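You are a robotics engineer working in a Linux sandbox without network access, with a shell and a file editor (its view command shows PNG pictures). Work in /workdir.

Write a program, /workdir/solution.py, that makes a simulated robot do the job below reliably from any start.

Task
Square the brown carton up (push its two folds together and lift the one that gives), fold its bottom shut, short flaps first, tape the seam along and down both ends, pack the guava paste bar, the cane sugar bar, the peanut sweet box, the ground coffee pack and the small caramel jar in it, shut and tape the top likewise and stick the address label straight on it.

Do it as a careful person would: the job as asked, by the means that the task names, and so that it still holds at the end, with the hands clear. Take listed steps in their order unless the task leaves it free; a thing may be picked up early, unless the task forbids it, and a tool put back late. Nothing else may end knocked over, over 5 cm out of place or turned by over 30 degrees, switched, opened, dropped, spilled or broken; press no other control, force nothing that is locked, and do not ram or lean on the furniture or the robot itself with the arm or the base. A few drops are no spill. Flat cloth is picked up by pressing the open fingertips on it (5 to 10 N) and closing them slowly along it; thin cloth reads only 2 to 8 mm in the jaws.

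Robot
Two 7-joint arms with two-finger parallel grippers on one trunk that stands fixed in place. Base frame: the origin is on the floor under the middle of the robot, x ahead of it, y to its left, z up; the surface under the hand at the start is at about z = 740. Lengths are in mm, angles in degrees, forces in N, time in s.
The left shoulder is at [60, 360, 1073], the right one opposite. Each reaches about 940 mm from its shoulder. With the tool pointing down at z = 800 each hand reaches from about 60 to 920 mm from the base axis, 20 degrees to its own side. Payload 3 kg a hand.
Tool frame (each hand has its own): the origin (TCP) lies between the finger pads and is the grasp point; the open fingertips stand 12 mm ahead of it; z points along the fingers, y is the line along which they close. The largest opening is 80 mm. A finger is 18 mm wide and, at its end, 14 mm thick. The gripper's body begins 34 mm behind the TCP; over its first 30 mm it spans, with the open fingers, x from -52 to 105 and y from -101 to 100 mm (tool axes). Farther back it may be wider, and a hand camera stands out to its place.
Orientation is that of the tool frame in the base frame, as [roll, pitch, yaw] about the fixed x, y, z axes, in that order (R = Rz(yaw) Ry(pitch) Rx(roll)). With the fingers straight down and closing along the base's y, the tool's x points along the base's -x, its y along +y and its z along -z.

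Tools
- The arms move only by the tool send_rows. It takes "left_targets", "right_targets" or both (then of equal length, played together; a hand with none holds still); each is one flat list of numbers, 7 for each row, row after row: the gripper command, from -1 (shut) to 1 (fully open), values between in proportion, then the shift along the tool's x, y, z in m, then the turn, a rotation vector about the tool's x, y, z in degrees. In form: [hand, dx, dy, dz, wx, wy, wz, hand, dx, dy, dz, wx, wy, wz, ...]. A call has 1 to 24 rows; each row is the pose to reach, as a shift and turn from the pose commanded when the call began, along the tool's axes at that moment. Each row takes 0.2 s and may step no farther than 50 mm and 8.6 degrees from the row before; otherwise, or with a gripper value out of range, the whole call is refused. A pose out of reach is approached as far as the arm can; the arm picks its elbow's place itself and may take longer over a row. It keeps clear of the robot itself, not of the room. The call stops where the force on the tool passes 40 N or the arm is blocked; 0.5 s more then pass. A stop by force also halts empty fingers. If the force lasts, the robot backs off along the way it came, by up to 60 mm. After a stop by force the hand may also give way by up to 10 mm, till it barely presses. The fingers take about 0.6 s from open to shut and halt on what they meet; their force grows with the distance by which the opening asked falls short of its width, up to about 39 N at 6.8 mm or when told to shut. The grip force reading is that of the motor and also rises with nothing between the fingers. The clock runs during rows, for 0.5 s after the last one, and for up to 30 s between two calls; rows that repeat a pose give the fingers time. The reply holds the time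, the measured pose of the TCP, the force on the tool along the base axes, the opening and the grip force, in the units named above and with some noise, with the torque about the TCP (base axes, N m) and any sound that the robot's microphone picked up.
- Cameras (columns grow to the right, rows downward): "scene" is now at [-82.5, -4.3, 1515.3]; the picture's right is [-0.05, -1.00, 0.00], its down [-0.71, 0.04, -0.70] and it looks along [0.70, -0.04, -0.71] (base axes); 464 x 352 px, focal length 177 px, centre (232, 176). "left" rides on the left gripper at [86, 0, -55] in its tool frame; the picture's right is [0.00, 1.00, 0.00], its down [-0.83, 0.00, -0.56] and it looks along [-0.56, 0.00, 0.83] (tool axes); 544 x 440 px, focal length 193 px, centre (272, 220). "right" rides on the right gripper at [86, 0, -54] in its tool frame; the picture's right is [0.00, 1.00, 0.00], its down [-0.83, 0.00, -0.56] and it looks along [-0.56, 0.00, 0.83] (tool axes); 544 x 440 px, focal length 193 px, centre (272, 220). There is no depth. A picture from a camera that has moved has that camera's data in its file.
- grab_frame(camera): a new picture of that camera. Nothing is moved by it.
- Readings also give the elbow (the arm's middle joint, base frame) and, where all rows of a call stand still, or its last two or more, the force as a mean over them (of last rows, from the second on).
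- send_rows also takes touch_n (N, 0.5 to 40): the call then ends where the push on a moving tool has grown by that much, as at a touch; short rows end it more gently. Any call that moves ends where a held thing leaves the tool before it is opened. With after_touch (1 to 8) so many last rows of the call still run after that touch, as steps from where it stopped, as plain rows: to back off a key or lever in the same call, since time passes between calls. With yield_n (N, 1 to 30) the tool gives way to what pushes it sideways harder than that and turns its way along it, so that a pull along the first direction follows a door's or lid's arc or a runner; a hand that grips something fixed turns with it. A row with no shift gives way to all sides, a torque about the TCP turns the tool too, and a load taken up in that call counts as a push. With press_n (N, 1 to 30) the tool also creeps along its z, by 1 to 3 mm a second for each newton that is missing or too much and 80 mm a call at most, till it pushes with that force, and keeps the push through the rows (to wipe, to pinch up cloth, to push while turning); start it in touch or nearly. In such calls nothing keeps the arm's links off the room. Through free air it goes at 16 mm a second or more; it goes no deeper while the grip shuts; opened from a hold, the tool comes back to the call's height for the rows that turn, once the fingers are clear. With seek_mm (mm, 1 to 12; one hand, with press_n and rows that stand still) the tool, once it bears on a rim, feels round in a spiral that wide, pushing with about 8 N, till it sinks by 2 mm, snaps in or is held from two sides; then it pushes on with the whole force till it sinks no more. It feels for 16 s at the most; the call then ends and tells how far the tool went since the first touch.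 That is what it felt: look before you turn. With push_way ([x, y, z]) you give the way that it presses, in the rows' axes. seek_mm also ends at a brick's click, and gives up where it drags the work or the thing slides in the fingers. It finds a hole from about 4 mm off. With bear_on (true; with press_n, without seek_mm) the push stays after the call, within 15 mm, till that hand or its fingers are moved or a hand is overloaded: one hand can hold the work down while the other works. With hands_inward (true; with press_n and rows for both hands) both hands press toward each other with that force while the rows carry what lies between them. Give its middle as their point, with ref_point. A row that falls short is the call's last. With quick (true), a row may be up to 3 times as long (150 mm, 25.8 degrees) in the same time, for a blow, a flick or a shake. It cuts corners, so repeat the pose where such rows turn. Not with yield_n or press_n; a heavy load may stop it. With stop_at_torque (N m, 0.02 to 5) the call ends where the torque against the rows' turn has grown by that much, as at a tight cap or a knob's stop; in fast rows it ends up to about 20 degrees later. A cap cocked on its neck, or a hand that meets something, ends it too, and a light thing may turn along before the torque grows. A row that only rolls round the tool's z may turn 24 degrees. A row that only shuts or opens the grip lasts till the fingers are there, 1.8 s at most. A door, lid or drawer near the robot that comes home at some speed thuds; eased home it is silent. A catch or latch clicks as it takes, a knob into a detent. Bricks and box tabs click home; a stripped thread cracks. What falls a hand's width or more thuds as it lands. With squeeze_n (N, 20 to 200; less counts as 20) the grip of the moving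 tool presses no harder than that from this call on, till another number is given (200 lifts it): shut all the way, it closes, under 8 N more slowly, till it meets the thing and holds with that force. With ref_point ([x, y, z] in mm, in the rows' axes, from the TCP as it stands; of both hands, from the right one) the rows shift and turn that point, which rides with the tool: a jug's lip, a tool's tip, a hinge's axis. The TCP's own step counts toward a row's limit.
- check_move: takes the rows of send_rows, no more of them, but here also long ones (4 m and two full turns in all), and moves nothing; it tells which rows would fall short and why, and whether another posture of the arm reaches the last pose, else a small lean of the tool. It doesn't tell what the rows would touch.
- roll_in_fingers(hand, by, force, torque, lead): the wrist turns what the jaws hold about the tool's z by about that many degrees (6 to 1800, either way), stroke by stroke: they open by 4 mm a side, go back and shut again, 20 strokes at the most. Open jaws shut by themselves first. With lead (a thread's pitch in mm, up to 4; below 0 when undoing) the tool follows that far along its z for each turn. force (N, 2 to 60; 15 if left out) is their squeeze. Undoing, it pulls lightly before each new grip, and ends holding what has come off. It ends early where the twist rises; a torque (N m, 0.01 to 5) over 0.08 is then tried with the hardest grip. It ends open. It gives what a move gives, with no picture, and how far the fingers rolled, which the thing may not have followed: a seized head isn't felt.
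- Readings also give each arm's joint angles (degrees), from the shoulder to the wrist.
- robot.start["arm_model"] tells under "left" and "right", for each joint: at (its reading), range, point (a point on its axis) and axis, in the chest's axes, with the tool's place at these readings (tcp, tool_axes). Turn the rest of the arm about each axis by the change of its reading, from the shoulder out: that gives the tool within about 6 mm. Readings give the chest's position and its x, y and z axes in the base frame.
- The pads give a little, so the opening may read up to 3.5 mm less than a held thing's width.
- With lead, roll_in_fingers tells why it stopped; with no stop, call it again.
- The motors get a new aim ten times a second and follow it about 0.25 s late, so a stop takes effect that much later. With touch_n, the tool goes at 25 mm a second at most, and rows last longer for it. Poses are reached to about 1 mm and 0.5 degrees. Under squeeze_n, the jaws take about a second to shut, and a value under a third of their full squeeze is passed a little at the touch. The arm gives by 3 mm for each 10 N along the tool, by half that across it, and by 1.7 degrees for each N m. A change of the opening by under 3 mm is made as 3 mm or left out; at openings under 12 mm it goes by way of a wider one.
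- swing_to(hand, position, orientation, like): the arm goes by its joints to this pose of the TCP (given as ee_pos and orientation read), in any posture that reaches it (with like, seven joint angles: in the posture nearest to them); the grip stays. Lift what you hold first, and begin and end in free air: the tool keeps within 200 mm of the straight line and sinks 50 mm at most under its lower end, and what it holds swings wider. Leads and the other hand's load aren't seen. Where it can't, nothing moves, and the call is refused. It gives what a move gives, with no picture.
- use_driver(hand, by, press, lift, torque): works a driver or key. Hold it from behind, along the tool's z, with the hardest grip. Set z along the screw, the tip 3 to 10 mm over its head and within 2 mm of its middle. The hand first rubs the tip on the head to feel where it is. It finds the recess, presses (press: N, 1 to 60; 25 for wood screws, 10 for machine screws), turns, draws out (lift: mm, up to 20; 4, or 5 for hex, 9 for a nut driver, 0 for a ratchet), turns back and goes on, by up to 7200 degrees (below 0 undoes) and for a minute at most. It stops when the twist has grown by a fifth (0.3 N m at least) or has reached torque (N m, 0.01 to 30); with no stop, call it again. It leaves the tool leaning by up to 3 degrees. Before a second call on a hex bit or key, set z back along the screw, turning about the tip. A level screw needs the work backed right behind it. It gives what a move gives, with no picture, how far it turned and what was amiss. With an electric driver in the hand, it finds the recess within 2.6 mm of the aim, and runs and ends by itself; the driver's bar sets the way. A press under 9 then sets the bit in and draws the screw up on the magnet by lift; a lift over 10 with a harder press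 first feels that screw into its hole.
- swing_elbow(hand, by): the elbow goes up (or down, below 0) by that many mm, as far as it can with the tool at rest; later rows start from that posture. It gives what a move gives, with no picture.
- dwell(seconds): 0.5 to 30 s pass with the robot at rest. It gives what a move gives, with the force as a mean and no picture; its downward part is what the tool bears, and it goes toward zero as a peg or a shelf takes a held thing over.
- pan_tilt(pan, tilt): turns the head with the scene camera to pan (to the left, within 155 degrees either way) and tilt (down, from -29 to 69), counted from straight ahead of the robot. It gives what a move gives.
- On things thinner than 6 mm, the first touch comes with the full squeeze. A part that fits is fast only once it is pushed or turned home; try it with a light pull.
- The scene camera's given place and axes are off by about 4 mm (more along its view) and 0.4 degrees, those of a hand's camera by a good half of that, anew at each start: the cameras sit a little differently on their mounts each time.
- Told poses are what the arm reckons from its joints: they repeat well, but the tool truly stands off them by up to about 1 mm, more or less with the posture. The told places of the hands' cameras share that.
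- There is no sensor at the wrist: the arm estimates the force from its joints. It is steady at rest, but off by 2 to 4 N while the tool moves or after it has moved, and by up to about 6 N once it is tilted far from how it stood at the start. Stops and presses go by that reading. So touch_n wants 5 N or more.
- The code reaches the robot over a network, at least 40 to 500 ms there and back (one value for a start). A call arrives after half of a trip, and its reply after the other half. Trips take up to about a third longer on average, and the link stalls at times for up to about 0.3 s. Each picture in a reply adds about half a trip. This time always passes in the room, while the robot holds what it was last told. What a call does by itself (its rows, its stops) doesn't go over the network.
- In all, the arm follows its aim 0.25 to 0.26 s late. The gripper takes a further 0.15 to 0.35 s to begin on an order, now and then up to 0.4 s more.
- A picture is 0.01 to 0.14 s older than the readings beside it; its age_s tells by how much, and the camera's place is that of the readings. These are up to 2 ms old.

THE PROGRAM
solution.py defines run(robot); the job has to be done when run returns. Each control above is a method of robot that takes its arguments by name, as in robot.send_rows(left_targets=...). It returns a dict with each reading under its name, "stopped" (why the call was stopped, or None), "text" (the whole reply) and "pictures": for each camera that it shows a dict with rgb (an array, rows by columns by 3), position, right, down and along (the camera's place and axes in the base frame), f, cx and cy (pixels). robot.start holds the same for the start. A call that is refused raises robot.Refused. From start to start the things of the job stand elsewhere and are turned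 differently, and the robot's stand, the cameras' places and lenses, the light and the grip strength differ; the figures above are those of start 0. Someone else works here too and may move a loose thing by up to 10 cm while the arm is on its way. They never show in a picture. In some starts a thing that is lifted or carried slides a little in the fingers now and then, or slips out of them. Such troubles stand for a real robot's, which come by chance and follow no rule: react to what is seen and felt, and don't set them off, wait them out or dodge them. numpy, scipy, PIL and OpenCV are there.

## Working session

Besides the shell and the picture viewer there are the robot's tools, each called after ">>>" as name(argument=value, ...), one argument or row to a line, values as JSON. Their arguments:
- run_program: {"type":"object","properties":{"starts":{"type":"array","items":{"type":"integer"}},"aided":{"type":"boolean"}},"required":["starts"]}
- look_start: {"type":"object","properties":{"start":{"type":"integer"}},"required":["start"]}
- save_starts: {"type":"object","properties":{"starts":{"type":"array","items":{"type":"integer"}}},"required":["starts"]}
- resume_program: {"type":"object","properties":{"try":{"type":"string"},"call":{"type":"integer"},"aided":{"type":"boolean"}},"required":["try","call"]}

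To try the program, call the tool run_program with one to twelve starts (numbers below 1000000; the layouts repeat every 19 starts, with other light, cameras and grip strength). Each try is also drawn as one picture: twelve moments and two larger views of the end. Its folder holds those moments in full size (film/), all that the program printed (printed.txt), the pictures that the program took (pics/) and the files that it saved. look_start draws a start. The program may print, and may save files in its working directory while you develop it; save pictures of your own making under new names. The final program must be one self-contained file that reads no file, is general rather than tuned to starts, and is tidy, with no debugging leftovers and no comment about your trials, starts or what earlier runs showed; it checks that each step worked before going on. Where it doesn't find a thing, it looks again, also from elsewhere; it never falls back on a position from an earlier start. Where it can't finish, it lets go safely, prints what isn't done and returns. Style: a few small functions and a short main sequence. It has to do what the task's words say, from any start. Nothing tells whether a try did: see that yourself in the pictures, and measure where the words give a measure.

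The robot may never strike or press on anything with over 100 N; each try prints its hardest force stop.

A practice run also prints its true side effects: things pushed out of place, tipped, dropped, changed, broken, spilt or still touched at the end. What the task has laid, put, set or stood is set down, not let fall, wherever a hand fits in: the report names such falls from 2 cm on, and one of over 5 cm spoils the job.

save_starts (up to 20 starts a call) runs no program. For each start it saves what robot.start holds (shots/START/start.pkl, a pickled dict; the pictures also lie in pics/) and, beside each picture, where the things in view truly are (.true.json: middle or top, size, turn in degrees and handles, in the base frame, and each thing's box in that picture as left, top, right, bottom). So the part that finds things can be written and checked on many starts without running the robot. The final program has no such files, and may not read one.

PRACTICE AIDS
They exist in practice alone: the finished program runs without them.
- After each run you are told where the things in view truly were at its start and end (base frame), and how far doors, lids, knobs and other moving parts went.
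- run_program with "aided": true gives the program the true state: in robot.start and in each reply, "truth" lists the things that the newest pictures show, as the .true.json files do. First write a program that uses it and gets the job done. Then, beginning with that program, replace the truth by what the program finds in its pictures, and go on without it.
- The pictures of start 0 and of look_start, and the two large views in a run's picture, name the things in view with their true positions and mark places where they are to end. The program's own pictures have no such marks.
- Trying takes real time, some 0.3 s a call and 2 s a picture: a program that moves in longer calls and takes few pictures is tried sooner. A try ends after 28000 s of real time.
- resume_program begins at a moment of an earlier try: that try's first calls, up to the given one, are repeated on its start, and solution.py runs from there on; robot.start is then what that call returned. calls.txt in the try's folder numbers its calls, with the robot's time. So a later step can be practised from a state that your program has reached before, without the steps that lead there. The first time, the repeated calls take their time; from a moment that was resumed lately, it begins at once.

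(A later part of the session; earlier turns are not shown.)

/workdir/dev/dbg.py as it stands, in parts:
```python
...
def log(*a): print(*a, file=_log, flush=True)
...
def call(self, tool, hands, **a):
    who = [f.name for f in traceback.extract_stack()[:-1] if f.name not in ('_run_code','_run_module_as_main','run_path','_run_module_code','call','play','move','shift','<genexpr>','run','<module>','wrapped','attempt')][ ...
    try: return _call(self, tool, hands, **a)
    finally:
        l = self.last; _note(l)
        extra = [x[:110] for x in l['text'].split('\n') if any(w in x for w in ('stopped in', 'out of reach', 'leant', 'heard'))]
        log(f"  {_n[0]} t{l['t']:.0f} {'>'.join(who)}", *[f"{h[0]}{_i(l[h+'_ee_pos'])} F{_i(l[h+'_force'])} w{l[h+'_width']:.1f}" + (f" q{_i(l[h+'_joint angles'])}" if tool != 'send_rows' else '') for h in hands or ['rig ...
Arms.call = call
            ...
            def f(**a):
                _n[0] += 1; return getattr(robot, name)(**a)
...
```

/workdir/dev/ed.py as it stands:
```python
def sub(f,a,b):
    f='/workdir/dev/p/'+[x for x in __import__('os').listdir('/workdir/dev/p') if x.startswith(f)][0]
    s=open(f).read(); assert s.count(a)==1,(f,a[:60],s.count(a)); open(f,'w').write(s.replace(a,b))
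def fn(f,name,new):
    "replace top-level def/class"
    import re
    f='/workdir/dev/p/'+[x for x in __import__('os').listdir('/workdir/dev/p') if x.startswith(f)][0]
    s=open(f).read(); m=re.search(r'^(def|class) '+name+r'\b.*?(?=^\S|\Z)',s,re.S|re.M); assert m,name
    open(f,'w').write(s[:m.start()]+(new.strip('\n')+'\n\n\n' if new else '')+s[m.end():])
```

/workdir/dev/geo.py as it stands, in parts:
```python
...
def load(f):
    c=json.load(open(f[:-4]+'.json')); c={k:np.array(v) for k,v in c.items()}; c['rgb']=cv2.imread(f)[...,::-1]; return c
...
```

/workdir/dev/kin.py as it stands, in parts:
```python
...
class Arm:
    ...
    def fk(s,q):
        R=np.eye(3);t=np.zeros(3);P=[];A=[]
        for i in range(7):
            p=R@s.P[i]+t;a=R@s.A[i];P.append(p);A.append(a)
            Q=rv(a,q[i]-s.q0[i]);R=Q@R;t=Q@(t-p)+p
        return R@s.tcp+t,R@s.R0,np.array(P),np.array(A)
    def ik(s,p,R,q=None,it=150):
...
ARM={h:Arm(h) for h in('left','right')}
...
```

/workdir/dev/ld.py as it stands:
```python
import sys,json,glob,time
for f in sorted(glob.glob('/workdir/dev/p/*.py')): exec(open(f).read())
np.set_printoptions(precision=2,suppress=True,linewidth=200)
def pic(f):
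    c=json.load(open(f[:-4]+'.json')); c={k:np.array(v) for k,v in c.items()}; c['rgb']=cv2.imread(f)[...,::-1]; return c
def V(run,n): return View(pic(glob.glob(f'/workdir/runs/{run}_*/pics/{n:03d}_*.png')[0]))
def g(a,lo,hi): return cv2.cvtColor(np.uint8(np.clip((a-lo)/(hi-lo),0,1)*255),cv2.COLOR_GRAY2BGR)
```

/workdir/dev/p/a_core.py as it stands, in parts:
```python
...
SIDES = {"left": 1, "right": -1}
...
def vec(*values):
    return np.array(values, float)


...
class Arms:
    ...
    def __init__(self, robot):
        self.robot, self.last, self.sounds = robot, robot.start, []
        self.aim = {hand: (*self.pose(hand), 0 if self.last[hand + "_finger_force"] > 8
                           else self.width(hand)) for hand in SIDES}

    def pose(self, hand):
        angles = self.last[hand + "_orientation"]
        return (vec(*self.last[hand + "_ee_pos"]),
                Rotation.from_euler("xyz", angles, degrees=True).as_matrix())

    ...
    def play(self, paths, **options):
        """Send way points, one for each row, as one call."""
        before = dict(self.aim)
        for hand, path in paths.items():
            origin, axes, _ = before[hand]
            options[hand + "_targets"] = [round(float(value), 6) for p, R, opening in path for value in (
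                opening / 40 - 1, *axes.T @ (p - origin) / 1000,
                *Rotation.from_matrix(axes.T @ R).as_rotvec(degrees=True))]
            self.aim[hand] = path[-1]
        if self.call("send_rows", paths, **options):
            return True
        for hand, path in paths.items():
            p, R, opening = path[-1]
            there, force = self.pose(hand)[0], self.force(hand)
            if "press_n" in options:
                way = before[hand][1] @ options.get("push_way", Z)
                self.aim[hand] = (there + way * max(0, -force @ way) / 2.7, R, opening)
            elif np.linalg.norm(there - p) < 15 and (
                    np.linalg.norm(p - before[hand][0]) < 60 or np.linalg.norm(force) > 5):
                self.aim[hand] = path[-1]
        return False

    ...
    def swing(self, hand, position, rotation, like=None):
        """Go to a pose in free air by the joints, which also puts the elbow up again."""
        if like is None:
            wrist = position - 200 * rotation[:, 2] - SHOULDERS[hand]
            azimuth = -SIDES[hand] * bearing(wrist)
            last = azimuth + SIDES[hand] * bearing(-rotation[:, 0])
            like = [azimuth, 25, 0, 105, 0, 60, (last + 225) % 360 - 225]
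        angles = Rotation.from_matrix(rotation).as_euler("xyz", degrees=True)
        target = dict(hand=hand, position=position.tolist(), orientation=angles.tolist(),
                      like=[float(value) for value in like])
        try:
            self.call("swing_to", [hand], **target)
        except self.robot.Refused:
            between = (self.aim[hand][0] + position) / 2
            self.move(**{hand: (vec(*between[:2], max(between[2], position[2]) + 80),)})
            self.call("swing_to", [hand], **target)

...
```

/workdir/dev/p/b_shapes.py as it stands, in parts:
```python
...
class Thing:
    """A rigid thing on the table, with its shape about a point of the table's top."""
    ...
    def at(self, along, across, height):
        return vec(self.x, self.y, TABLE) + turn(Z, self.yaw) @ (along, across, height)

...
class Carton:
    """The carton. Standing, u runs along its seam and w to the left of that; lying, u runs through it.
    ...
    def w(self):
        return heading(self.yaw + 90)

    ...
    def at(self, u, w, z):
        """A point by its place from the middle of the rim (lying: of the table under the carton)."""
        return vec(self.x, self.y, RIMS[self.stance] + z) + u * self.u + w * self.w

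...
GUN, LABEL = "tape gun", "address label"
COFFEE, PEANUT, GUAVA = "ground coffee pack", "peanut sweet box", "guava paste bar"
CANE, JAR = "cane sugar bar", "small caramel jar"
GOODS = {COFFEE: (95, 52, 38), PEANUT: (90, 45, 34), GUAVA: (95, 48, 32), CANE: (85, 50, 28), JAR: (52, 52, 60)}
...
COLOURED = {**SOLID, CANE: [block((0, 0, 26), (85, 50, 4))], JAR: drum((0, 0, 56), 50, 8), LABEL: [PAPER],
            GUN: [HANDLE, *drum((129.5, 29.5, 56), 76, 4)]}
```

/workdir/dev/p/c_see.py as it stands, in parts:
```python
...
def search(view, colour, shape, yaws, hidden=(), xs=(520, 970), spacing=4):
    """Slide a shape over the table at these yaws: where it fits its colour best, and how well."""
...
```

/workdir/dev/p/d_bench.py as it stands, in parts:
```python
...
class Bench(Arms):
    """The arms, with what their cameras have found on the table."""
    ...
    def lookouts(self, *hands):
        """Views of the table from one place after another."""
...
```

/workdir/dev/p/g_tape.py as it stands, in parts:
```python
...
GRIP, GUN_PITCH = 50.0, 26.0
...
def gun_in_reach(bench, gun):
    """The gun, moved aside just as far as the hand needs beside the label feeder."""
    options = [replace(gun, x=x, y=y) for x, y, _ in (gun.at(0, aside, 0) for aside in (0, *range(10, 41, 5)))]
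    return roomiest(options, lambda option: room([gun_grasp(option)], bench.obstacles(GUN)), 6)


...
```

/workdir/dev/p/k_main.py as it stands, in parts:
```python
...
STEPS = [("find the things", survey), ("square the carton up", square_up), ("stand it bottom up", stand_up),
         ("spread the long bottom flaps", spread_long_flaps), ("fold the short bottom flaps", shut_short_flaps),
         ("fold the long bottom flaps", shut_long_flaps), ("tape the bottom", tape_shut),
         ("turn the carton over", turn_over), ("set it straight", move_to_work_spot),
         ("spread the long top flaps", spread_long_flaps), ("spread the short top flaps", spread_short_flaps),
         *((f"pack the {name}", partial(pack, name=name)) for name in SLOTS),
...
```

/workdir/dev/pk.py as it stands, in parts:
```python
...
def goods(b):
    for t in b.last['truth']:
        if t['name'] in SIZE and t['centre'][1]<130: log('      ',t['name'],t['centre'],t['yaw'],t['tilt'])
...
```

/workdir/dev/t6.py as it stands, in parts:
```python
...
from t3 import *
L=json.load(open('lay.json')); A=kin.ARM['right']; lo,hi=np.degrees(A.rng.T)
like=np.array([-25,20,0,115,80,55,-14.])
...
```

>>> run_program(
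  starts=[21,26,8,14],
  aided=true,
)

```text
start 21: the program ran to its end; ended at 134 s after 76 calls; force stops 0; side effects: none; picture: runs/105_start21/film.png
truly, at the start (base frame, mm): brown carton middle [710.0, -25.0, 742.0], turned -90.0 degrees; guava paste bar middle [610.0, 180.0, 756.0], turned -88.0 degrees; brown carton inside top [665.0, -25.0, 828.0], turned -90.0 degrees; cane sugar bar middle [729.0, 157.0, 754.0], turned 79.0 degrees; peanut sweet box middle [841.0, 340.0, 757.0], turned -168.0 degrees; ground coffee pack middle [698.0, 369.0, 759.0], turned -10.0 degrees; small caramel jar middle [868.0, 136.0, 770.0], turned -170.0 degrees; address label middle [695.0, -585.0, 815.0], turned -90.0 degrees; brown carton back bottom flap middle [616.0, -195.0, 752.0], turned to 0.0 degrees (shut 90.0, open 0.0); brown carton back wall middle [710.0, -195.0, 752.0], turned to 178.0 degrees (shut 90.0, open 0.0); brown carton front bottom flap middle [616.0, -25.0, 742.0], turned to 0.0 degrees (shut 90.0, open 0.0); brown carton left bottom flap middle [620.0, 10.0, 749.0], turned to 0.0 degrees (shut 90.0, open 0.0); brown carton left wall middle [710.0, 10.0, 749.0], turned to 2.0 degrees (shut 90.0, open 0.0); brown carton back top flap middle [804.0, -195.0, 752.0], turned to 0.0 degrees (shut 90.0, open 0.0); red tape gun middle [724.0, -416.0, 769.0], turned 2.0 degrees; brown carton left top flap middle [800.0, 10.0, 749.0], turned to 0.0 degrees (shut 90.0, open 0.0)
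truly, at the end (base frame, mm): brown carton middle [691.0, -53.0, 876.0], turned 129.0 degrees; guava paste bar middle [610.0, 180.0, 756.0], turned -88.0 degrees; brown carton inside top [624.0, -108.0, 921.0], turned 129.0 degrees; cane sugar bar middle [729.0, 157.0, 754.0], turned 79.0 degrees; ground coffee pack middle [698.0, 369.0, 759.0], turned -10.0 degrees; small caramel jar middle [868.0, 136.0, 770.0], turned -170.0 degrees; address label middle [695.0, -585.0, 815.0], turned -90.0 degrees; brown carton back bottom flap middle [523.0, -171.0, 956.0], turned to -47.8 degrees (shut 90.0, open 0.0); brown carton front bottom flap middle [716.0, -33.0, 956.0], turned to -47.6 degrees (shut 90.0, open 0.0); brown carton right bottom flap middle [543.0, -7.0, 966.0], turned to 0.0 degrees (shut 90.0, open 0.0); brown carton left bottom flap middle [696.0, -197.0, 966.0], turned to 0.0 degrees (shut 90.0, open 0.0); brown carton back wall middle [548.0, -151.0, 876.0], turned to 95.0 degrees (shut 90.0, open 0.0); brown carton right wall middle [543.0, -7.0, 876.0], turned to 85.0 degrees (shut 90.0, open 0.0); brown carton left wall middle [696.0, -197.0, 876.0], turned to 85.0 degrees (shut 90.0, open 0.0); brown carton back top flap middle [548.0, -150.0, 783.0], turned to 0.1 degrees (shut 90.0, open 0.0); brown carton front top flap middle [691.0, -53.0, 783.0], turned to 0.6 degrees (shut 90.0, open 0.0)
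truly, parts that move: brown carton back bottom flap turns from 90 (shut) to 0 (open) degrees: 0 at the start, -95.8 to 1.8 on the way, -47.8 at the end; brown carton back wall turns from 90 (shut) to 0 (open) degrees: 178 at the start, 45 to 178 on the way, 95 at the end; brown carton front bottom flap turns from 90 (shut) to 0 (open) degrees: 0 at the start, -96.2 to 0.2 on the way, -47.6 at the end; brown carton left bottom flap turns from 90 (shut) to 0 (open) degrees: 0 at the start, 0 to 0 on the way, 0 at the end; brown carton left wall turns from 90 (shut) to 0 (open) degrees: 2 at the start, 2 to 135 on the way, 85 at the end; brown carton back top flap turns from 90 (shut) to 0 (open) degrees: 0 at the start, -0.2 to 0.1 on the way, 0.1 at the end; brown carton left top flap turns from 90 (shut) to 0 (open) degrees: 0 at the start, 0 to 0 on the way, 0 at the end; brown carton front top flap turns from 90 (shut) to 0 (open) degrees: 0 at the start, 0 to 0.9 on the way, 0.6 at the end
Trouble at 'spread the long bottom flaps': a pose was out of reach
Trouble at 'spread the long bottom flaps': a pose was out of reach
Trouble at 'spread the long bottom flaps': a pose was out of reach
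Trouble at 'spread the long bottom flaps': a pose was out of reach
Not done: spread the long bottom flaps; fold the short bottom flaps; fold the long bottom flaps; tape the bottom; turn the carton over; set it straight; spread the long top flaps; spread the short top flaps; pack the ground coffee pack; pack the peanut sweet box; pack the guava paste bar; pack the cane sugar bar; pack the small caramel jar; fold the short top flaps; fold the long top flaps; tape the top; stick the label on; put the gun back
Trouble at 'let go': a pose was out of reach
Trouble at 'let go': a pose was out of reach
Trouble at 'let go': a pose was out of reach
Trouble at 'let go': a pose was out of reach

start 26: the program ran to its end; ended at 1072 s after 476 calls; force stops 0; side effects: none; picture: runs/105_start26/film.png
truly, at the start (base frame, mm): guava paste bar middle [609.0, 428.0, 756.0], turned 155.0 degrees; brown carton inside top [680.0, 166.0, 828.0], turned -99.0 degrees; cane sugar bar middle [720.0, 357.0, 754.0], turned -85.0 degrees; peanut sweet box middle [840.0, 366.0, 757.0], turned -103.0 degrees; ground coffee pack middle [904.0, 495.0, 759.0], turned -53.0 degrees; small caramel jar middle [737.0, 530.0, 770.0], turned -31.0 degrees; address label middle [705.0, -370.0, 815.0], turned -115.0 degrees; brown carton back bottom flap middle [605.0, 5.0, 752.0], turned to 0.0 degrees (shut 90.0, open 0.0); brown carton back wall middle [698.0, -9.0, 752.0], turned to 178.0 degrees (shut 90.0, open 0.0); brown carton left bottom flap middle [640.0, 207.0, 749.0], turned to 0.0 degrees (shut 90.0, open 0.0); brown carton front bottom flap middle [631.0, 173.0, 742.0], turned to 0.0 degrees (shut 90.0, open 0.0); brown carton left wall middle [729.0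, 194.0, 749.0], turned to 2.0 degrees (shut 90.0, open 0.0); brown carton back top flap middle [790.0, -23.0, 752.0], turned to 0.0 degrees (shut 90.0, open 0.0); red tape gun middle [751.0, -200.0, 769.0], turned -8.0 degrees; brown carton left top flap middle [818.0, 180.0, 749.0], turned to 0.0 degrees (shut 90.0, open 0.0)
truly, at the end (base frame, mm): brown carton middle [575.0, -8.0, 792.0], turned 138.0 degrees; address label middle [610.0, 24.0, 845.0], turned -133.0 degrees; brown carton right top flap middle [575.0, 111.0, 839.0], turned to 89.9 degrees (shut 90.0, open 0.0); label feeder middle [729.0, -381.0, 777.0], turned -115.0 degrees; brown carton back top flap middle [661.0, 91.0, 843.0], turned to 90.1 degrees (shut 90.0, open 0.0); brown carton right wall middle [543.0, 140.0, 792.0], turned to 88.8 degrees (shut 90.0, open 0.0); brown carton back wall middle [690.0, 123.0, 792.0], turned to 91.2 degrees (shut 90.0, open 0.0); red tape gun middle [745.0, -205.0, 769.0], turned -9.0 degrees; brown carton front top flap middle [605.0, 24.0, 843.0], turned to 90.2 degrees (shut 90.0, open 0.0); brown carton left top flap middle [690.0, 4.0, 839.0], turned to 89.9 degrees (shut 90.0, open 0.0); brown carton left wall middle [723.0, -24.0, 792.0], turned to 88.8 degrees (shut 90.0, open 0.0)
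truly, parts that move: brown carton back bottom flap turns from 90 (shut) to 0 (open) degrees: 0 at the start, -97.8 to 90.3 on the way, 90 at the end; brown carton back wall turns from 90 (shut) to 0 (open) degrees: 178 at the start, 45 to 178 on the way, 91.2 at the end; brown carton left bottom flap turns from 90 (shut) to 0 (open) degrees: 0 at the start, 0 to 124.4 on the way, 89.7 at the end; brown carton front bottom flap turns from 90 (shut) to 0 (open) degrees: 0 at the start, -94.5 to 90.3 on the way, 90 at the end; brown carton left wall turns from 90 (shut) to 0 (open) degrees: 2 at the start, 2 to 135 on the way, 88.8 at the end; brown carton back top flap turns from 90 (shut) to 0 (open) degrees: 0 at the start, -95 to 90.3 on the way, 90.1 at the end; brown carton left top flap turns from 90 (shut) to 0 (open) degrees: 0 at the start, -98 to 125.2 on the way, 89.9 at the end; brown carton front top flap turns from 90 (shut) to 0 (open) degrees: 0 at the start, -97.3 to 90.3 on the way, 90.2 at the end
Trouble at 'pack the small caramel jar': the fingers have missed

start 8: the program ran to its end; ended at 414 s after 185 calls; force stops 0; side effects: none; picture: runs/105_start8/film.png
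truly, at the start (base frame, mm): brown carton middle [682.0, 75.0, 742.0], turned -75.0 degrees; guava paste bar middle [616.0, 301.0, 756.0], turned -99.0 degrees; brown carton inside top [639.0, 63.0, 828.0], turned -75.0 degrees; cane sugar bar middle [697.0, 403.0, 754.0], turned 104.0 degrees; peanut sweet box middle [918.0, 271.0, 757.0], turned 93.0 degrees; ground coffee pack middle [830.0, 305.0, 759.0], turned -80.0 degrees; small caramel jar middle [715.0, 301.0, 770.0], turned -162.0 degrees; address label middle [880.0, -528.0, 815.0], turned -54.0 degrees; brown carton back bottom flap middle [636.0, -114.0, 752.0], turned to 0.0 degrees (shut 90.0, open 0.0); brown carton back wall middle [727.0, -89.0, 752.0], turned to 178.0 degrees (shut 90.0, open 0.0); red tape gun middle [803.0, -317.0, 769.0], turned 2.0 degrees; brown carton left bottom flap middle [586.0, 85.0, 749.0], turned to 0.0 degrees (shut 90.0, open 0.0); brown carton back top flap middle [817.0, -65.0, 752.0], turned to 0.0 degrees (shut 90.0, open 0.0); brown carton front bottom flap middle [592.0, 50.0, 742.0], turned to 0.0 degrees (shut 90.0, open 0.0); brown carton left wall middle [673.0, 109.0, 749.0], turned to 2.0 degrees (shut 90.0, open 0.0)
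truly, at the end (base frame, mm): brown carton middle [328.0, 27.0, 52.0], turned 66.0 degrees; guava paste bar middle [616.0, 301.0, 756.0], turned -99.0 degrees; brown carton inside top [407.0, -8.0, 7.0], turned 66.0 degrees; cane sugar bar middle [697.0, 403.0, 754.0], turned 104.0 degrees; peanut sweet box middle [918.0, 271.0, 757.0], turned 93.0 degrees; ground coffee pack middle [830.0, 305.0, 759.0], turned -80.0 degrees; small caramel jar middle [715.0, 301.0, 770.0], turned -162.0 degrees; address label middle [880.0, -528.0, 815.0], turned -54.0 degrees; red tape gun middle [802.0, -321.0, 769.0], turned 1.0 degrees
truly, parts that move: brown carton back bottom flap turns from 90 (shut) to 0 (open) degrees: 0 at the start, -97.7 to 90.3 on the way, 90.1 at the end; brown carton back wall turns from 90 (shut) to 0 (open) degrees: 178 at the start, 45 to 178 on the way, 90.9 at the end; brown carton left bottom flap turns from 90 (shut) to 0 (open) degrees: 0 at the start, 0 to 128.9 on the way, 90 at the end; brown carton back top flap turns from 90 (shut) to 0 (open) degrees: 0 at the start, -0.2 to 7.6 on the way, 7.6 at the end; brown carton front bottom flap turns from 90 (shut) to 0 (open) degrees: 0 at the start, -96.2 to 90.3 on the way, 90.3 at the end; brown carton left wall turns from 90 (shut) to 0 (open) degrees: 2 at the start, 2 to 135 on the way, 89.1 at the end; brown carton left top flap turns from 90 (shut) to 0 (open) degrees: 0 at the start, 0 to 0 on the way, 0 at the end; brown carton front top flap turns from 90 (shut) to 0 (open) degrees: 0 at the start, -9.7 to 0.9 on the way, -9.7 at the end
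Trouble at 'tape the bottom': the roller finds no wall
Trouble at 'tape the bottom': the carton does not look as it should
Trouble at 'tape the bottom': the carton does not look as it should
Trouble at 'tape the bottom': the carton does not look as it should
Not done: tape the bottom; turn the carton over; set it straight; spread the long top flaps; spread the short top flaps; pack the ground coffee pack; pack the peanut sweet box; pack the guava paste bar; pack the cane sugar bar; pack the small caramel jar; fold the short top flaps; fold the long top flaps; tape the top; stick the label on; put the gun back

start 14: the program ran to its end; ended at 140 s after 75 calls; force stops 0; side effects: none; picture: runs/105_start14/film.png
truly, at the start (base frame, mm): guava paste bar middle [571.0, 178.0, 756.0], turned -99.0 degrees; brown carton inside top [682.0, 0.0, 828.0], turned -93.0 degrees; cane sugar bar middle [662.0, 209.0, 754.0], turned -66.0 degrees; peanut sweet box middle [845.0, 184.0, 757.0], turned -68.0 degrees; ground coffee pack middle [815.0, 351.0, 759.0], turned -49.0 degrees; small caramel jar middle [576.0, 306.0, 770.0], turned -73.0 degrees; address label middle [660.0, -624.0, 815.0], turned -85.0 degrees; brown carton back bottom flap middle [622.0, -166.0, 752.0], turned to 0.0 degrees (shut 90.0, open 0.0); brown carton left bottom flap middle [639.0, 38.0, 749.0], turned to 0.0 degrees (shut 90.0, open 0.0); brown carton back wall middle [716.0, -172.0, 752.0], turned to 178.0 degrees (shut 90.0, open 0.0); brown carton front bottom flap middle [633.0, 3.0, 742.0], turned to 0.0 degrees (shut 90.0, open 0.0); brown carton left wall middle [728.0, 33.0, 749.0], turned to 2.0 degrees (shut 90.0, open 0.0); brown carton back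 top flap middle [810.0, -178.0, 752.0], turned to 0.0 degrees (shut 90.0, open 0.0); red tape gun middle [741.0, -424.0, 769.0], turned 8.0 degrees
truly, at the end (base frame, mm): brown carton middle [690.0, -33.0, 876.0], turned 130.0 degrees; guava paste bar middle [571.0, 178.0, 756.0], turned -99.0 degrees; brown carton inside top [623.0, -89.0, 921.0], turned 130.0 degrees; cane sugar bar middle [662.0, 209.0, 754.0], turned -66.0 degrees; peanut sweet box middle [845.0, 184.0, 757.0], turned -68.0 degrees; small caramel jar middle [576.0, 306.0, 770.0], turned -73.0 degrees; address label middle [660.0, -624.0, 815.0], turned -85.0 degrees; brown carton back bottom flap middle [522.0, -153.0, 956.0], turned to -48.5 degrees (shut 90.0, open 0.0); brown carton front bottom flap middle [714.0, -13.0, 956.0], turned to -47.6 degrees (shut 90.0, open 0.0); brown carton right bottom flap middle [541.0, 11.0, 966.0], turned to 0.0 degrees (shut 90.0, open 0.0); brown carton left bottom flap middle [696.0, -177.0, 966.0], turned to 0.0 degrees (shut 90.0, open 0.0); brown carton back wall middle [547.0, -132.0, 876.0], turned to 95.3 degrees (shut 90.0, open 0.0); brown carton right wall middle [541.0, 11.0, 876.0], turned to 84.7 degrees (shut 90.0, open 0.0); brown carton left wall middle [696.0, -177.0, 876.0], turned to 84.7 degrees (shut 90.0, open 0.0); brown carton back top flap middle [547.0, -132.0, 783.0], turned to -0.1 degrees (shut 90.0, open 0.0); brown carton front top flap middle [690.0, -34.0, 783.0], turned to 0.6 degrees (shut 90.0, open 0.0)
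truly, parts that move: brown carton back bottom flap turns from 90 (shut) to 0 (open) degrees: 0 at the start, -97.5 to 1.9 on the way, -48.5 at the end; brown carton left bottom flap turns from 90 (shut) to 0 (open) degrees: 0 at the start, 0 to 0 on the way, 0 at the end; brown carton back wall turns from 90 (shut) to 0 (open) degrees: 178 at the start, 45 to 178 on the way, 95.3 at the end; brown carton front bottom flap turns from 90 (shut) to 0 (open) degrees: 0 at the start, -96 to 0.2 on the way, -47.6 at the end; brown carton left wall turns from 90 (shut) to 0 (open) degrees: 2 at the start, 2 to 135 on the way, 84.7 at the end; brown carton back top flap turns from 90 (shut) to 0 (open) degrees: 0 at the start, -0.3 to 0 on the way, -0.1 at the end; brown carton left top flap turns from 90 (shut) to 0 (open) degrees: 0 at the start, 0 to 0 on the way, 0 at the end; brown carton front top flap turns from 90 (shut) to 0 (open) degrees: 0 at the start, 0 to 0.8 on the way, 0.6 at the end
Trouble at 'spread the long bottom flaps': a pose was out of reach
Trouble at 'spread the long bottom flaps': a pose was out of reach
Trouble at 'spread the long bottom flaps': a pose was out of reach
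Trouble at 'spread the long bottom flaps': a pose was out of reach
Not done: spread the long bottom flaps; fold the short bottom flaps; fold the long bottom flaps; tape the bottom; turn the carton over; set it straight; spread the long top flaps; spread the short top flaps; pack the ground coffee pack; pack the peanut sweet box; pack the guava paste bar; pack the cane sugar bar; pack the small caramel jar; fold the short top flaps; fold the long top flaps; tape the top; stick the label on; put the gun back
Trouble at 'let go': a pose was out of reach
Trouble at 'let go': a pose was out of reach
Trouble at 'let go': a pose was out of reach
Trouble at 'let go': a pose was out of reach
```

```bash
cd /workdir/dev; cat > lg.sh <<'E'
#!/bin/bash
# lg.sh run_start [ctx] [width] [all]: failures with the calls before them; 'all' adds steps and fits
D=$(ls -d /workdir/runs/${1/_/_start} 2>/dev/null || ls -d /workdir/runs/$1_*); echo $D
python3 - "$D" ${2:-3} ${3:-190} ${4:-} <<'P'
import sys,re
L=open(sys.argv[1]+'/log.txt').read().split('\n'); c=int(sys.argv[2]); keep=set(); n=0
for i,l in enumerate(L):
    if l.startswith('FAIL'):
        n+=1
        if n<3: keep|=set(range(i-c,i+2))
    if n<3 and re.search('out of reach|leant|force on the tool passed|blocked|thud|left the tool',l): keep.add(i)
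    if len(sys.argv)>4 and l.startswith(('STEP','FIT')): keep.add(i)
for i in sorted(keep): print(L[i][:int(sys.argv[3])])
P
E
./lg.sh 105_21 4; ./lg.sh 105_14 2; ./lg.sh 105_8 22; ./lg.sh 105_26 5
```

```text
/workdir/runs/105_start21
  56 t109 spread>swing r[568 -196 1130] F[-2 -1 0] w28.3 q[15 -10 2 125 6 55 -25]
  57 t114 spread_long_flaps>spread l[750 -24 942] F[-1 -3 8] w49.8 r[498 -192 940] F[3 2 5] w50.4
  58 t115 spread_long_flaps>spread l[750 -24 936] F[-1 -2 8] w49.8 r[498 -191 935] F[0 -1 5] w50.4
  59 t117 spread_long_flaps>spread l[726 -42 1075] F[1 -1 1] w50.1 r[522 -174 1093] F[-1 -2 0] w50.4 left hand out of reach, approached as far as the arm can: row 6 (row 6: the arm is stretc
FAIL 3 spread the long bottom flaps Failed a pose was out of reach @ spread_long_flaps>spread>move><genexpr>>play>call>call>require
    bbf=-48 fbf=-48 lw=85
  64 t119 let_go l[724 -41 1081] F[2 -1 0] w50.1 left hand out of reach, approached as far as the arm can: row 1 (row 1: the arm is stretched; short by 7.0 mm 
  66 t122 let_go l[722 -40 1087] F[2 -1 0] w50.1 left hand out of reach, approached as far as the arm can: row 1 (row 1: the arm is stretched; short by 7.0 mm 
  68 t124 let_go l[721 -38 1092] F[0 -2 0] w50.1 left hand out of reach, approached as far as the arm can: row 1 (row 1: the arm is stretched; short by 8.0 mm 
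  70 t126 let_go l[719 -38 1098] F[0 0 0] w50.1 left hand out of reach, approached as far as the arm can: row 1 (row 1: the arm is stretched; short by 8.0 mm 
  72 t129 let_go l[718 -36 1104] F[0 -2 0] w50.1 left hand out of reach, approached as far as the arm can: row 1 (row 1: the arm is stretched; short by 8.0 mm 
  74 t131 let_go l[716 -36 1110] F[0 -1 0] w50.1 left hand out of reach, approached as far as the arm can: row 1 (row 1: the arm is stretched; short by 8.0 mm 
  76 t134 let_go l[714 -34 1116] F[0 -1 1] w50.1 left hand out of reach, approached as far as the arm can: row 1 (row 1: the arm is stretched; short by 8.0 mm 
/workdir/runs/105_start14
  57 t120 spread_long_flaps>spread l[749 -5 936] F[-4 0 9] w50.0 r[497 -173 934] F[2 2 7] w50.2
  58 t122 spread_long_flaps>spread l[725 -23 1103] F[0 0 1] w50.0 r[519 -154 1125] F[2 0 0] w50.2 left hand out of reach, approached as far as the arm can: row 7 (row 7: the arm is stretched
FAIL 3 spread the long bottom flaps Failed a pose was out of reach @ spread_long_flaps>spread>move><genexpr>>play>call>call>require
    bbf=-48 fbf=-48 lw=85
  63 t125 let_go l[723 -22 1109] F[-1 1 0] w50.0 left hand out of reach, approached as far as the arm can: row 1 (row 1: the arm is stretched; short by 8.0 mm 
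  65 t127 let_go l[721 -20 1115] F[1 2 1] w50.0 left hand out of reach, approached as far as the arm can: row 1 (row 1: the arm is stretched; short by 8.0 mm 
  67 t130 let_go l[719 -20 1121] F[0 -1 2] w50.0 left hand out of reach, approached as far as the arm can: row 1 (row 1: the arm is stretched; short by 8.0 mm 
  69 t133 let_go l[718 -19 1127] F[1 0 0] w50.0 left hand out of reach, approached as far as the arm can: row 1 (row 1: the arm is stretched; short by 8.0 mm 
  71 t135 let_go l[716 -18 1133] F[1 1 2] w50.0 left hand out of reach, approached as far as the arm can: row 1 (row 1: the arm is stretched; short by 8.0 mm 
  73 t138 let_go l[714 -17 1139] F[1 0 2] w50.0 left hand out of reach, approached as far as the arm can: row 1 (row 1: the arm is stretched; short by 8.0 mm 
  75 t140 let_go l[711 -16 1144] F[-2 0 2] w50.0 left hand out of reach, approached as far as the arm can: row 1 (row 1: the arm is stretched; short by 8.0 mm 
/workdir/runs/105_start8
  109 t246 tape_far_end>swing l[652 128 1097] F[-1 -1 0] w49.9 q[12 9 8 106 3 56 -23]
  110 t248 tape_far_end>hold_flaps l[570 40 1003] F[-3 -3 -1] w80.0
  111 t250 tape_far_end>hold_flaps l[571 40 951] F[-2 0 10] w79.6
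  112 t253 hold_flaps>press l[571 40 942] F[-4 0 23] w79.2
  113 t256 tape_far_end>roll r[860 -227 956] F[2 0 -6] w21.8
  114 t257 feel_wall>roll r[854 -224 955] F[3 -2 -6] w21.8 heard: rip stopped in row 5 (right hand): the force on the tool changed by as much as was asked; the commanded pose now l
  115 t259 tape_far_end>roll r[858 -226 969] F[5 -5 -4] w21.8 heard: rip
  116 t263 tape_far_end>roll r[799 -171 1099] F[2 -1 -5] w21.8
  117 t266 tape_far_end>elbow r[800 -170 1099] F[2 0 -6] w21.8 q[-51 83 90 97 -54 26 -4]
  118 t268 tape_far_end>roll r[763 -137 1121] F[2 0 -5] w21.8
  119 t269 tape_far_end>elbow r[763 -137 1121] F[2 -1 -5] w21.8 q[-52 84 93 103 -80 28 8]
  120 t271 tape_far_end>roll r[727 -104 1129] F[3 -1 -2] w21.8
  121 t273 tape_far_end>press r[727 -105 1129] F[3 -2 5] w21.8
  122 t276 roll_on_top>rub r[653 -36 1129] F[4 -2 6] w21.8 heard: rip, rip
  123 t278 tape_seam_and_near_end>release_flaps l[570 41 964] F[-4 -1 -2] w80.0
  124 t281 tape_seam_and_near_end>release_flaps l[619 394 1094] F[-2 -1 -2] w80.0
  125 t285 roll_on_top>rub r[554 55 1125] F[2 -1 0] w21.8 heard: rip, rip
  126 t290 tape_seam_and_near_end>roll r[408 190 1024] F[2 0 4] w22.2 heard: rip
  127 t295 tape_seam_and_near_end>hold_flaps l[652 -34 1001] F[-2 0 -2] w80.0
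  128 t297 tape_seam_and_near_end>hold_flaps l[654 -37 956] F[4 -4 12] w80.0
  129 t300 hold_flaps>press l[656 -38 948] F[6 -8 20] w80.0
  130 t302 feel_wall>roll r[422 177 1022] F[0 0 7] w23.4
FAIL 6 tape the bottom Failed the roller finds no wall @ tape_shut>tape_seam_and_near_end>feel_wall>require
    bbf=90 btf=8 fbf=90 ftf=-10 lbf=90 lw=89 rbf=90
  138 t319 let_go>swing r[758 -339 1080] F[0 1 -5] w21.8 q[-24 16 28 107 -14 33 -170] heard: snap, thud
/workdir/runs/105_start26
  174 t399 turn_over>carry_between l[630 141 823] F[-3 -2 2] w80.0 r[630 -165 827] F[-2 2 0] w80.0 the right wrist leant on something, up to 29 N
  175 t401 turn_over>carry_between l[631 140 1032] F[-3 0 1] w80.0 r[631 -169 1032] F[-1 1 0] w80.0 the right wrist leant on something, up to 26 N
  288 t655 lift_goods>approach l[675 528 913] F[-2 -1 -1] w71.8
FIT 289 small ca 0.97 736 531 0 | err -1.2 0.8 0.0 tilt 0
  290 t657 lift_goods>take l[719 531 833] F[0 -2 2] w71.8
  291 t660 lift_goods>take l[735 531 794] F[-2 0 1] w71.8
  292 t662 take>grip l[736 530 795] F[-2 -1 1] w0.0
FAIL 15 pack the small caramel jar Failed the fingers have missed @ pack>lift_goods>take>require
    bbf=90 btf=-47 fbf=90 ftf=-49 lbf=90 ltf=-50 lw=89 rbf=90 rtf=-50
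```

```bash
cd /workdir/dev; grep -B1 -A16 "STEP 6" ../runs/105_start8/log.txt | cut -c1-170; grep -B1 -A48 "STEP 6" ../runs/105_start26/log.txt | cut -c1-130 | grep -v "approach\|take"
```

```text
FIT 95 card 0.97 bottom up 622 -7 -42.8 c90 flaps [91 91 42 50] | true in [624 -12 921] yaw 137.0 bw [562 -73 876] bbf=50 btf=1 fbf=40 ftf=1 lbf=88 lw=89 rbf=88
STEP 6 tape the bottom n=96 t=212
  97 t216 lookouts>swing r[620 -330 1100] F[0 1 1] w49.9 q[3 1 0 113 0 66 3]
FIT 98 tape gun 0.85 712 -332 2 | err 1.0 5.0 -0.5 tilt 0
  99 t222 approach>swing r[705 -332 976] F[0 1 0] w49.9 q[-31 18 32 123 -28 18 -159]
  100 t224 take_gun>approach r[705 -332 886] F[0 -1 0] w40.2
FIT 101 tape gun 0.83 709 -340 1 | err -2.2 -2.8 -0.9 tilt 0
  102 t226 take_gun>take r[740 -339 805] F[0 0 0] w40.2
  103 t229 take_gun>take r[759 -339 769] F[-1 -1 1] w40.2
  104 t231 take>grip r[759 -339 769] F[0 0 0] w21.8
  105 t233 tape_shut>take_gun r[759 -339 798] F[0 0 -6] w21.8
  106 t236 tape_shut>take_gun r[760 -339 1068] F[0 0 -4] w21.8
  107 t241 tape_shut>tape_far_end r[780 -267 1130] F[1 0 -6] w21.8
  108 t243 tape_far_end>swing r[878 -244 1051] F[1 1 -5] w21.8 q[-35 64 58 69 35 48 -39]
  109 t246 tape_far_end>swing l[652 128 1097] F[-1 -1 0] w49.9 q[12 9 8 106 3 56 -23]
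  110 t248 tape_far_end>hold_flaps l[570 40 1003] F[-3 -3 -1] w80.0
  111 t250 tape_far_end>hold_flaps l[571 40 951] F[-2 0 10] w79.6
  112 t253 hold_flaps>press l[571 40 942] F[-4 0 23] w79.2
FIT 94 card 0.98 bottom up 623 72 -40.8 c88 flaps [91 50 42 53] | true in [621 72 921] yaw 141.0 bw [564 7 876] bbf=50 btf=1 fbf=4
STEP 6 tape the bottom n=95 t=209
  96 t213 lookouts>swing r[620 -330 1100] F[-1 1 0] w50.2 q[15 1 -12 113 0 66 3]
FIT 97 tape gun 0.86 654 -207 -9 | err -2.0 -3.0 -1.2 tilt 0
FIT 100 tape gun 0.91 660 -201 -9 | err 3.5 3.0 -1.2 tilt 0
  105 t231 slide_gun>grip r[706 -200 786] F[0 0 -1] w39.9
FIT 109 tape gun 0.92 658 -188 -10 | err 5.4 2.8 -1.4 tilt 0
  115 t252 tape_shut>tape_far_end r[781 -188 1129] F[0 0 -5] w21.9
  116 t254 tape_far_end>swing r[887 -156 1050] F[-1 2 -3] w21.9 q[-26 68 61 63 29 44 -34]
  117 t257 tape_far_end>swing l[648 209 1097] F[0 0 1] w50.0 q[-5 5 18 112 4 55 -29]
  118 t259 tape_far_end>hold_flaps l[570 117 1002] F[-1 0 2] w80.0
  119 t261 tape_far_end>hold_flaps l[571 118 951] F[0 0 12] w79.2
  120 t264 hold_flaps>press l[571 118 941] F[-4 1 24] w78.5
  121 t267 tape_far_end>roll r[869 -140 954] F[0 1 -4] w21.9
  122 t270 feel_wall>roll r[855 -129 956] F[0 0 -3] w21.9 heard: rip stopped in row 9 (right hand): the force on the tool changed 
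  123 t271 tape_far_end>roll r[858 -130 969] F[2 -2 -2] w22.0 heard: rip
  124 t275 tape_far_end>roll r[797 -79 1098] F[-1 1 -4] w21.9
  125 t278 tape_far_end>elbow r[797 -79 1098] F[0 1 -4] w21.9 q[-41 83 88 92 -60 23 3]
  126 t280 tape_far_end>roll r[760 -46 1121] F[0 0 -4] w21.9
  127 t282 tape_far_end>elbow r[760 -45 1120] F[0 1 -5] w21.9 q[-41 84 92 97 -87 27 15]
  128 t284 tape_far_end>roll r[723 -14 1127] F[1 0 -3] w21.9
  129 t285 tape_far_end>press r[722 -14 1123] F[3 0 6] w21.9
  130 t288 roll_on_top>rub r[656 43 1123] F[2 -1 6] w21.9 heard: rip, rip
  131 t290 tape_seam_and_near_end>release_flaps l[570 118 966] F[-2 0 1] w80.0
  132 t294 tape_seam_and_near_end>release_flaps l[618 474 1098] F[-1 -1 1] w80.0
  133 t297 roll_on_top>rub r[545 140 1121] F[1 -1 2] w21.9 heard: rip, rip, rip
  134 t302 tape_seam_and_near_end>roll r[395 268 1019] F[2 0 -3] w21.9
  135 t307 tape_seam_and_near_end>hold_flaps l[655 46 1000] F[1 -2 2] w80.0
  136 t309 tape_seam_and_near_end>hold_flaps l[653 45 947] F[0 -2 1] w80.0
  137 t312 hold_flaps>press l[653 46 941] F[-7 2 24] w80.0
  138 t314 feel_wall>roll r[405 259 1022] F[0 0 -4] w21.9 heard: rip stopped in row 7 (right hand): the force on the tool changed 
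  139 t317 tape_seam_and_near_end>roll r[404 258 977] F[-4 6 -2] w22.0 heard: rip
  140 t319 tape_seam_and_near_end>roll r[419 247 1003] F[-3 2 -5] w22.0
  141 t321 tape_seam_and_near_end>roll r[434 235 1023] F[-4 3 -5] w22.0
  142 t322 tape_seam_and_near_end>roll r[445 226 1035] F[-3 2 -4] w22.0
  143 t324 tape_seam_and_near_end>roll r[456 216 1046] F[-3 3 -5] w22.0 heard: snap
```

```bash
cd /workdir/dev
cat > fake.py <<'E'
"offline kinematic run of steps 2.. : fake.py layouts [first last]"
import kin,ps
from ld import *
L=json.load(open('lay.json')); NAMES=dict(guava=GUAVA,cane=CANE,peanut=PEANUT,coffee=COFFEE,jar=JAR,label=LABEL,gun=GUN)
import traceback
def where(): return '>'.join([f.name for f in traceback.extract_stack()[:-1] if f.name not in ('<module>','send_rows','swing_to','call','play','move','<genexpr>','shift','swing','note','main')][-2:])
class Fake:
    class Refused(Exception): pass
    def __init__(s):
        s.q={h:np.array([5,1,0,113,0,66,3.]) for h in SIDES}; s.P={h:kin.ARM[h].fk(np.radians(s.q[h]))[:2] for h in SIDES}; s.w={h:80 for h in SIDES}; s.bad={}; s.start=s.reply()
    def reply(s,stopped=None):
        r=dict(text='heard: snap',stopped=stopped,t=0)
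        for h in SIDES:
            r.update({h+'_ee_pos':s.P[h][0],h+'_orientation':Rotation.from_matrix(s.P[h][1]).as_euler('xyz',degrees=True),h+'_force':[0,0,0],h+'_width':s.w[h],h+'_finger_force':0,h+'_elbow':kin.ARM[h].fk(np.radians(s.q[h]))[2][3],h+'_joint angles':s.q[h]})
        return r
    def note(s,h,p,R,q,e,a):
        lo,hi=np.degrees(kin.ARM[h].rng.T); m=np.minimum(q-lo,hi-q); m[3]=q[3]-24 if q[3]<90 else m[3]
        if e>2 or a>1 or m.min()<3:
            k=(where(),h); v=(round(e),round(-m.min()),'j%d'%(m.argmin()+1),tuple(int(x) for x in p))
            s.bad[k]=max(s.bad.get(k,v),v)
    def send_rows(s,**a):
        for h in SIDES:
            if h+'_targets' not in a: continue
            p0,R0=s.P[h]; T=np.reshape(a[h+'_targets'],(-1,7)); last=s.P[h]
            for i,t in enumerate(T):
                p=p0+R0@t[1:4]*1000; R=R0@Rotation.from_rotvec(t[4:],degrees=True).as_matrix()
                if i<len(T)-1 and np.linalg.norm(p-last[0])<25 and np.trace(R.T@last[1])>2.985: continue
                q,e,an,_=kin.ARM[h].ik(p,R,s.q[h],it=12); s.note(h,p,R,q,e,an); s.q[h]=q; last=(p,R)
            s.P[h]=(p,R); s.w[h]=(t[0]+1)*40
        return s.reply('as much as was asked' if a.get('touch_n')==5 else None)
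    def swing_to(s,hand,position,orientation,like):
        p=vec(*position); R=Rotation.from_euler('xyz',orientation,degrees=True).as_matrix()
        q,e,a,_=kin.ARM[hand].ik(p,R,vec(*like),it=40); s.note(hand,p,R,q,e,a); s.q[hand]=q; s.P[hand]=(p,R); return s.reply()
    def swing_elbow(s,hand,by):
        A=kin.ARM[hand]; z=A.fk(np.radians(s.q[hand]))[2][3][2]+by; q=s.q[hand]
        for _ in range(40):
            x,Q,P,Ax=A.fk(np.radians(q)); n=np.linalg.svd(np.vstack([np.cross(Ax,x-P).T/300,Ax.T]))[2][-1]
            dz=A.fk(np.radians(q+n))[2][3][2]-P[3][2]
            if abs(z-P[3][2])<4: break
            q=A.ik(*s.P[hand],q+n*np.clip((z-P[3][2])/dz,-5,5),it=6)[0]
        s.q[hand]=q; return s.reply()
def require(c,m): pass
def fit_thing(v,n,t): return t,1
Bench.view=lambda s,h:None
moved={}
def find(s,*names):
    next(s.lookouts("left" if names[0] in GOODS else "right"))
    for n in names:
        if n in moved: s.things[n]=moved.pop(n)
Bench.find=find
_sd=set_down
def set_down(bench,name,p,*a):
    _sd(bench,name,p,*a)
    if 'bring' in where()+traceback.extract_stack()[-2].name: moved[name]=replace(bench.things[name],x=p[0],y=p[1],yaw=0); print('   moved',name,np.round(p))
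_fit=fit
def fit(v,c,t,**k): return t,1
def main(k,first,last):
    r=Fake(); b=Bench(r); b.things={NAMES[n]:Thing(*v,COLOURED[NAMES[n]]) for n,v in L[k].items() if n in NAMES}
    b.carton=Carton(586,-145,0,'lying',72)
    if first>2: b.carton=Carton(**work_spot(b,'upright' if first>7 else 'bottom up'),near=-50*(first>10),far=-50*(first>10),left=-50*(first>10),right=-50*(first>10))
    for i,(t,st) in list(enumerate(STEPS))[first:last+1]:
        st(b)
        if i in(2,7,8) : print(k,i,'carton',round(b.carton.x),round(b.carton.y),round(b.carton.yaw))
        for kk,v in r.bad.items(): print('   ',k,i,*kk,*v)
        r.bad={}
for k in sys.argv[1].split(','): main(k,*map(int,sys.argv[2:4] or (2,99)))
E
python3 - <<'E'
from ed import sub,fn
fn('e','work_spot','''
def work_spot(bench, stance):
    """The standing carton, placed so that it leaves room for taking the gun and, when upright, the goods."""
    low = gun_in_reach(bench, bench.things[GUN]).at(GRIP, 0, 0)[1] + 262
    high = min((thing.y for name, thing in bench.things.items() if name in GOODS and thing.x < 760), default=300)
    y = max(low, min(-30, high - (275 if stance == "upright" else 225)))
    return dict(x=628, y=y, yaw=-45 + 0.07 * (y + 30), stance=stance)
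''')
sub('e','Carton(**work_spot(bench), stance="bottom up", corner=carton.corner)','Carton(**work_spot(bench, "bottom up"), corner=carton.corner)')
sub('h','**work_spot(bench))','**work_spot(bench, "upright"))')
E
time python3 fake.py 2,4
```

```text
Traceback (most recent call last):
  File "/workdir/dev/fake.py", line 66, in <module>
    for k in sys.argv[1].split(','): main(k,*map(int,sys.argv[2:4] or (2,99)))
                                     ~~~~^^^^^^^^^^^^^^^^^^^^^^^^^^^^^^^^^^^^^
  File "/workdir/dev/fake.py", line 62, in main
    st(b)
    ~~^^^
  File "<string>", line 125, in stand_up
  File "<string>", line 32, in require
ld.Failed: the flap is not between the fingers

real	0m0.832s
user	0m0.762s
sys	0m0.118s
```

```bash
cd /workdir/dev; sed -i 's/^from ld import \*/exec(open("ld.py").read())/' fake.py; time python3 fake.py 2,4
```

```text
2 2 carton 628 -68 -48
    2 3 spread_long_flaps>spread left 10 -15 j4 (733, -8, 1125)
    2 5 fold_long_flaps>fold left 8 13 j4 (673, -62, 941)
    2 5 shut_long_flaps>fold_long_flaps left 17 -5 j4 (738, 33, 1097)
    2 6 take_gun>approach right 0 -3 j7 (623, -417, 915)
    2 6 take_gun>take right 0 -2 j7 (680, -415, 769)
    2 6 take>grip right 0 -2 j7 (680, -415, 769)
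    2 6 tape_shut>take_gun right 0 -3 j7 (680, -415, 799)
2 7 carton 630 25 -90
2 8 carton 628 -118 -51
    2 15 lift_goods>approach left 0 0 j7 (831, 179, 1002)
    2 15 lift_goods>take left 0 0 j7 (868, 135, 796)
    2 15 take>grip left 0 0 j7 (868, 135, 796)
    2 15 pack>lift_goods left 0 -1 j7 (868, 135, 836)
    2 17 fold_long_flaps>fold left 19 -21 j4 (775, 1, 918)
    2 17 shut_long_flaps>fold_long_flaps left 25 -12 j4 (744, -23, 1013)
    2 18 take_gun>approach right 0 -3 j7 (623, -417, 915)
    2 18 take_gun>take right 0 -2 j7 (680, -415, 769)
    2 18 take>grip right 0 -2 j7 (680, -415, 769)
    2 18 tape_shut>take_gun right 0 -3 j7 (680, -415, 799)
4 2 carton 628 47 -40
4 7 carton 630 65 -90
4 8 carton 628 47 -40
    4 11 lift_goods>approach left 0 0 j7 (811, 564, 996)
    4 11 lift_goods>take left 0 -2 j7 (831, 553, 777)
    4 11 take>grip left 0 -2 j7 (831, 553, 777)
    4 11 pack>lift_goods left 0 -1 j7 (831, 553, 817)
    4 11 pack left 0 -3 j7 (821, 553, 848)
    4 12 lift_goods>approach left 0 0 j7 (841, 415, 992)
    4 12 lift_goods>take left 0 0 j7 (860, 402, 773)
    4 12 take>grip left 0 0 j7 (860, 402, 773)
    4 12 pack>lift_goods left 0 0 j7 (859, 403, 803)
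    4 12 pack left 0 -2 j7 (850, 402, 845)
real	0m7.648s
user	0m7.759s
sys	0m0.072s
```

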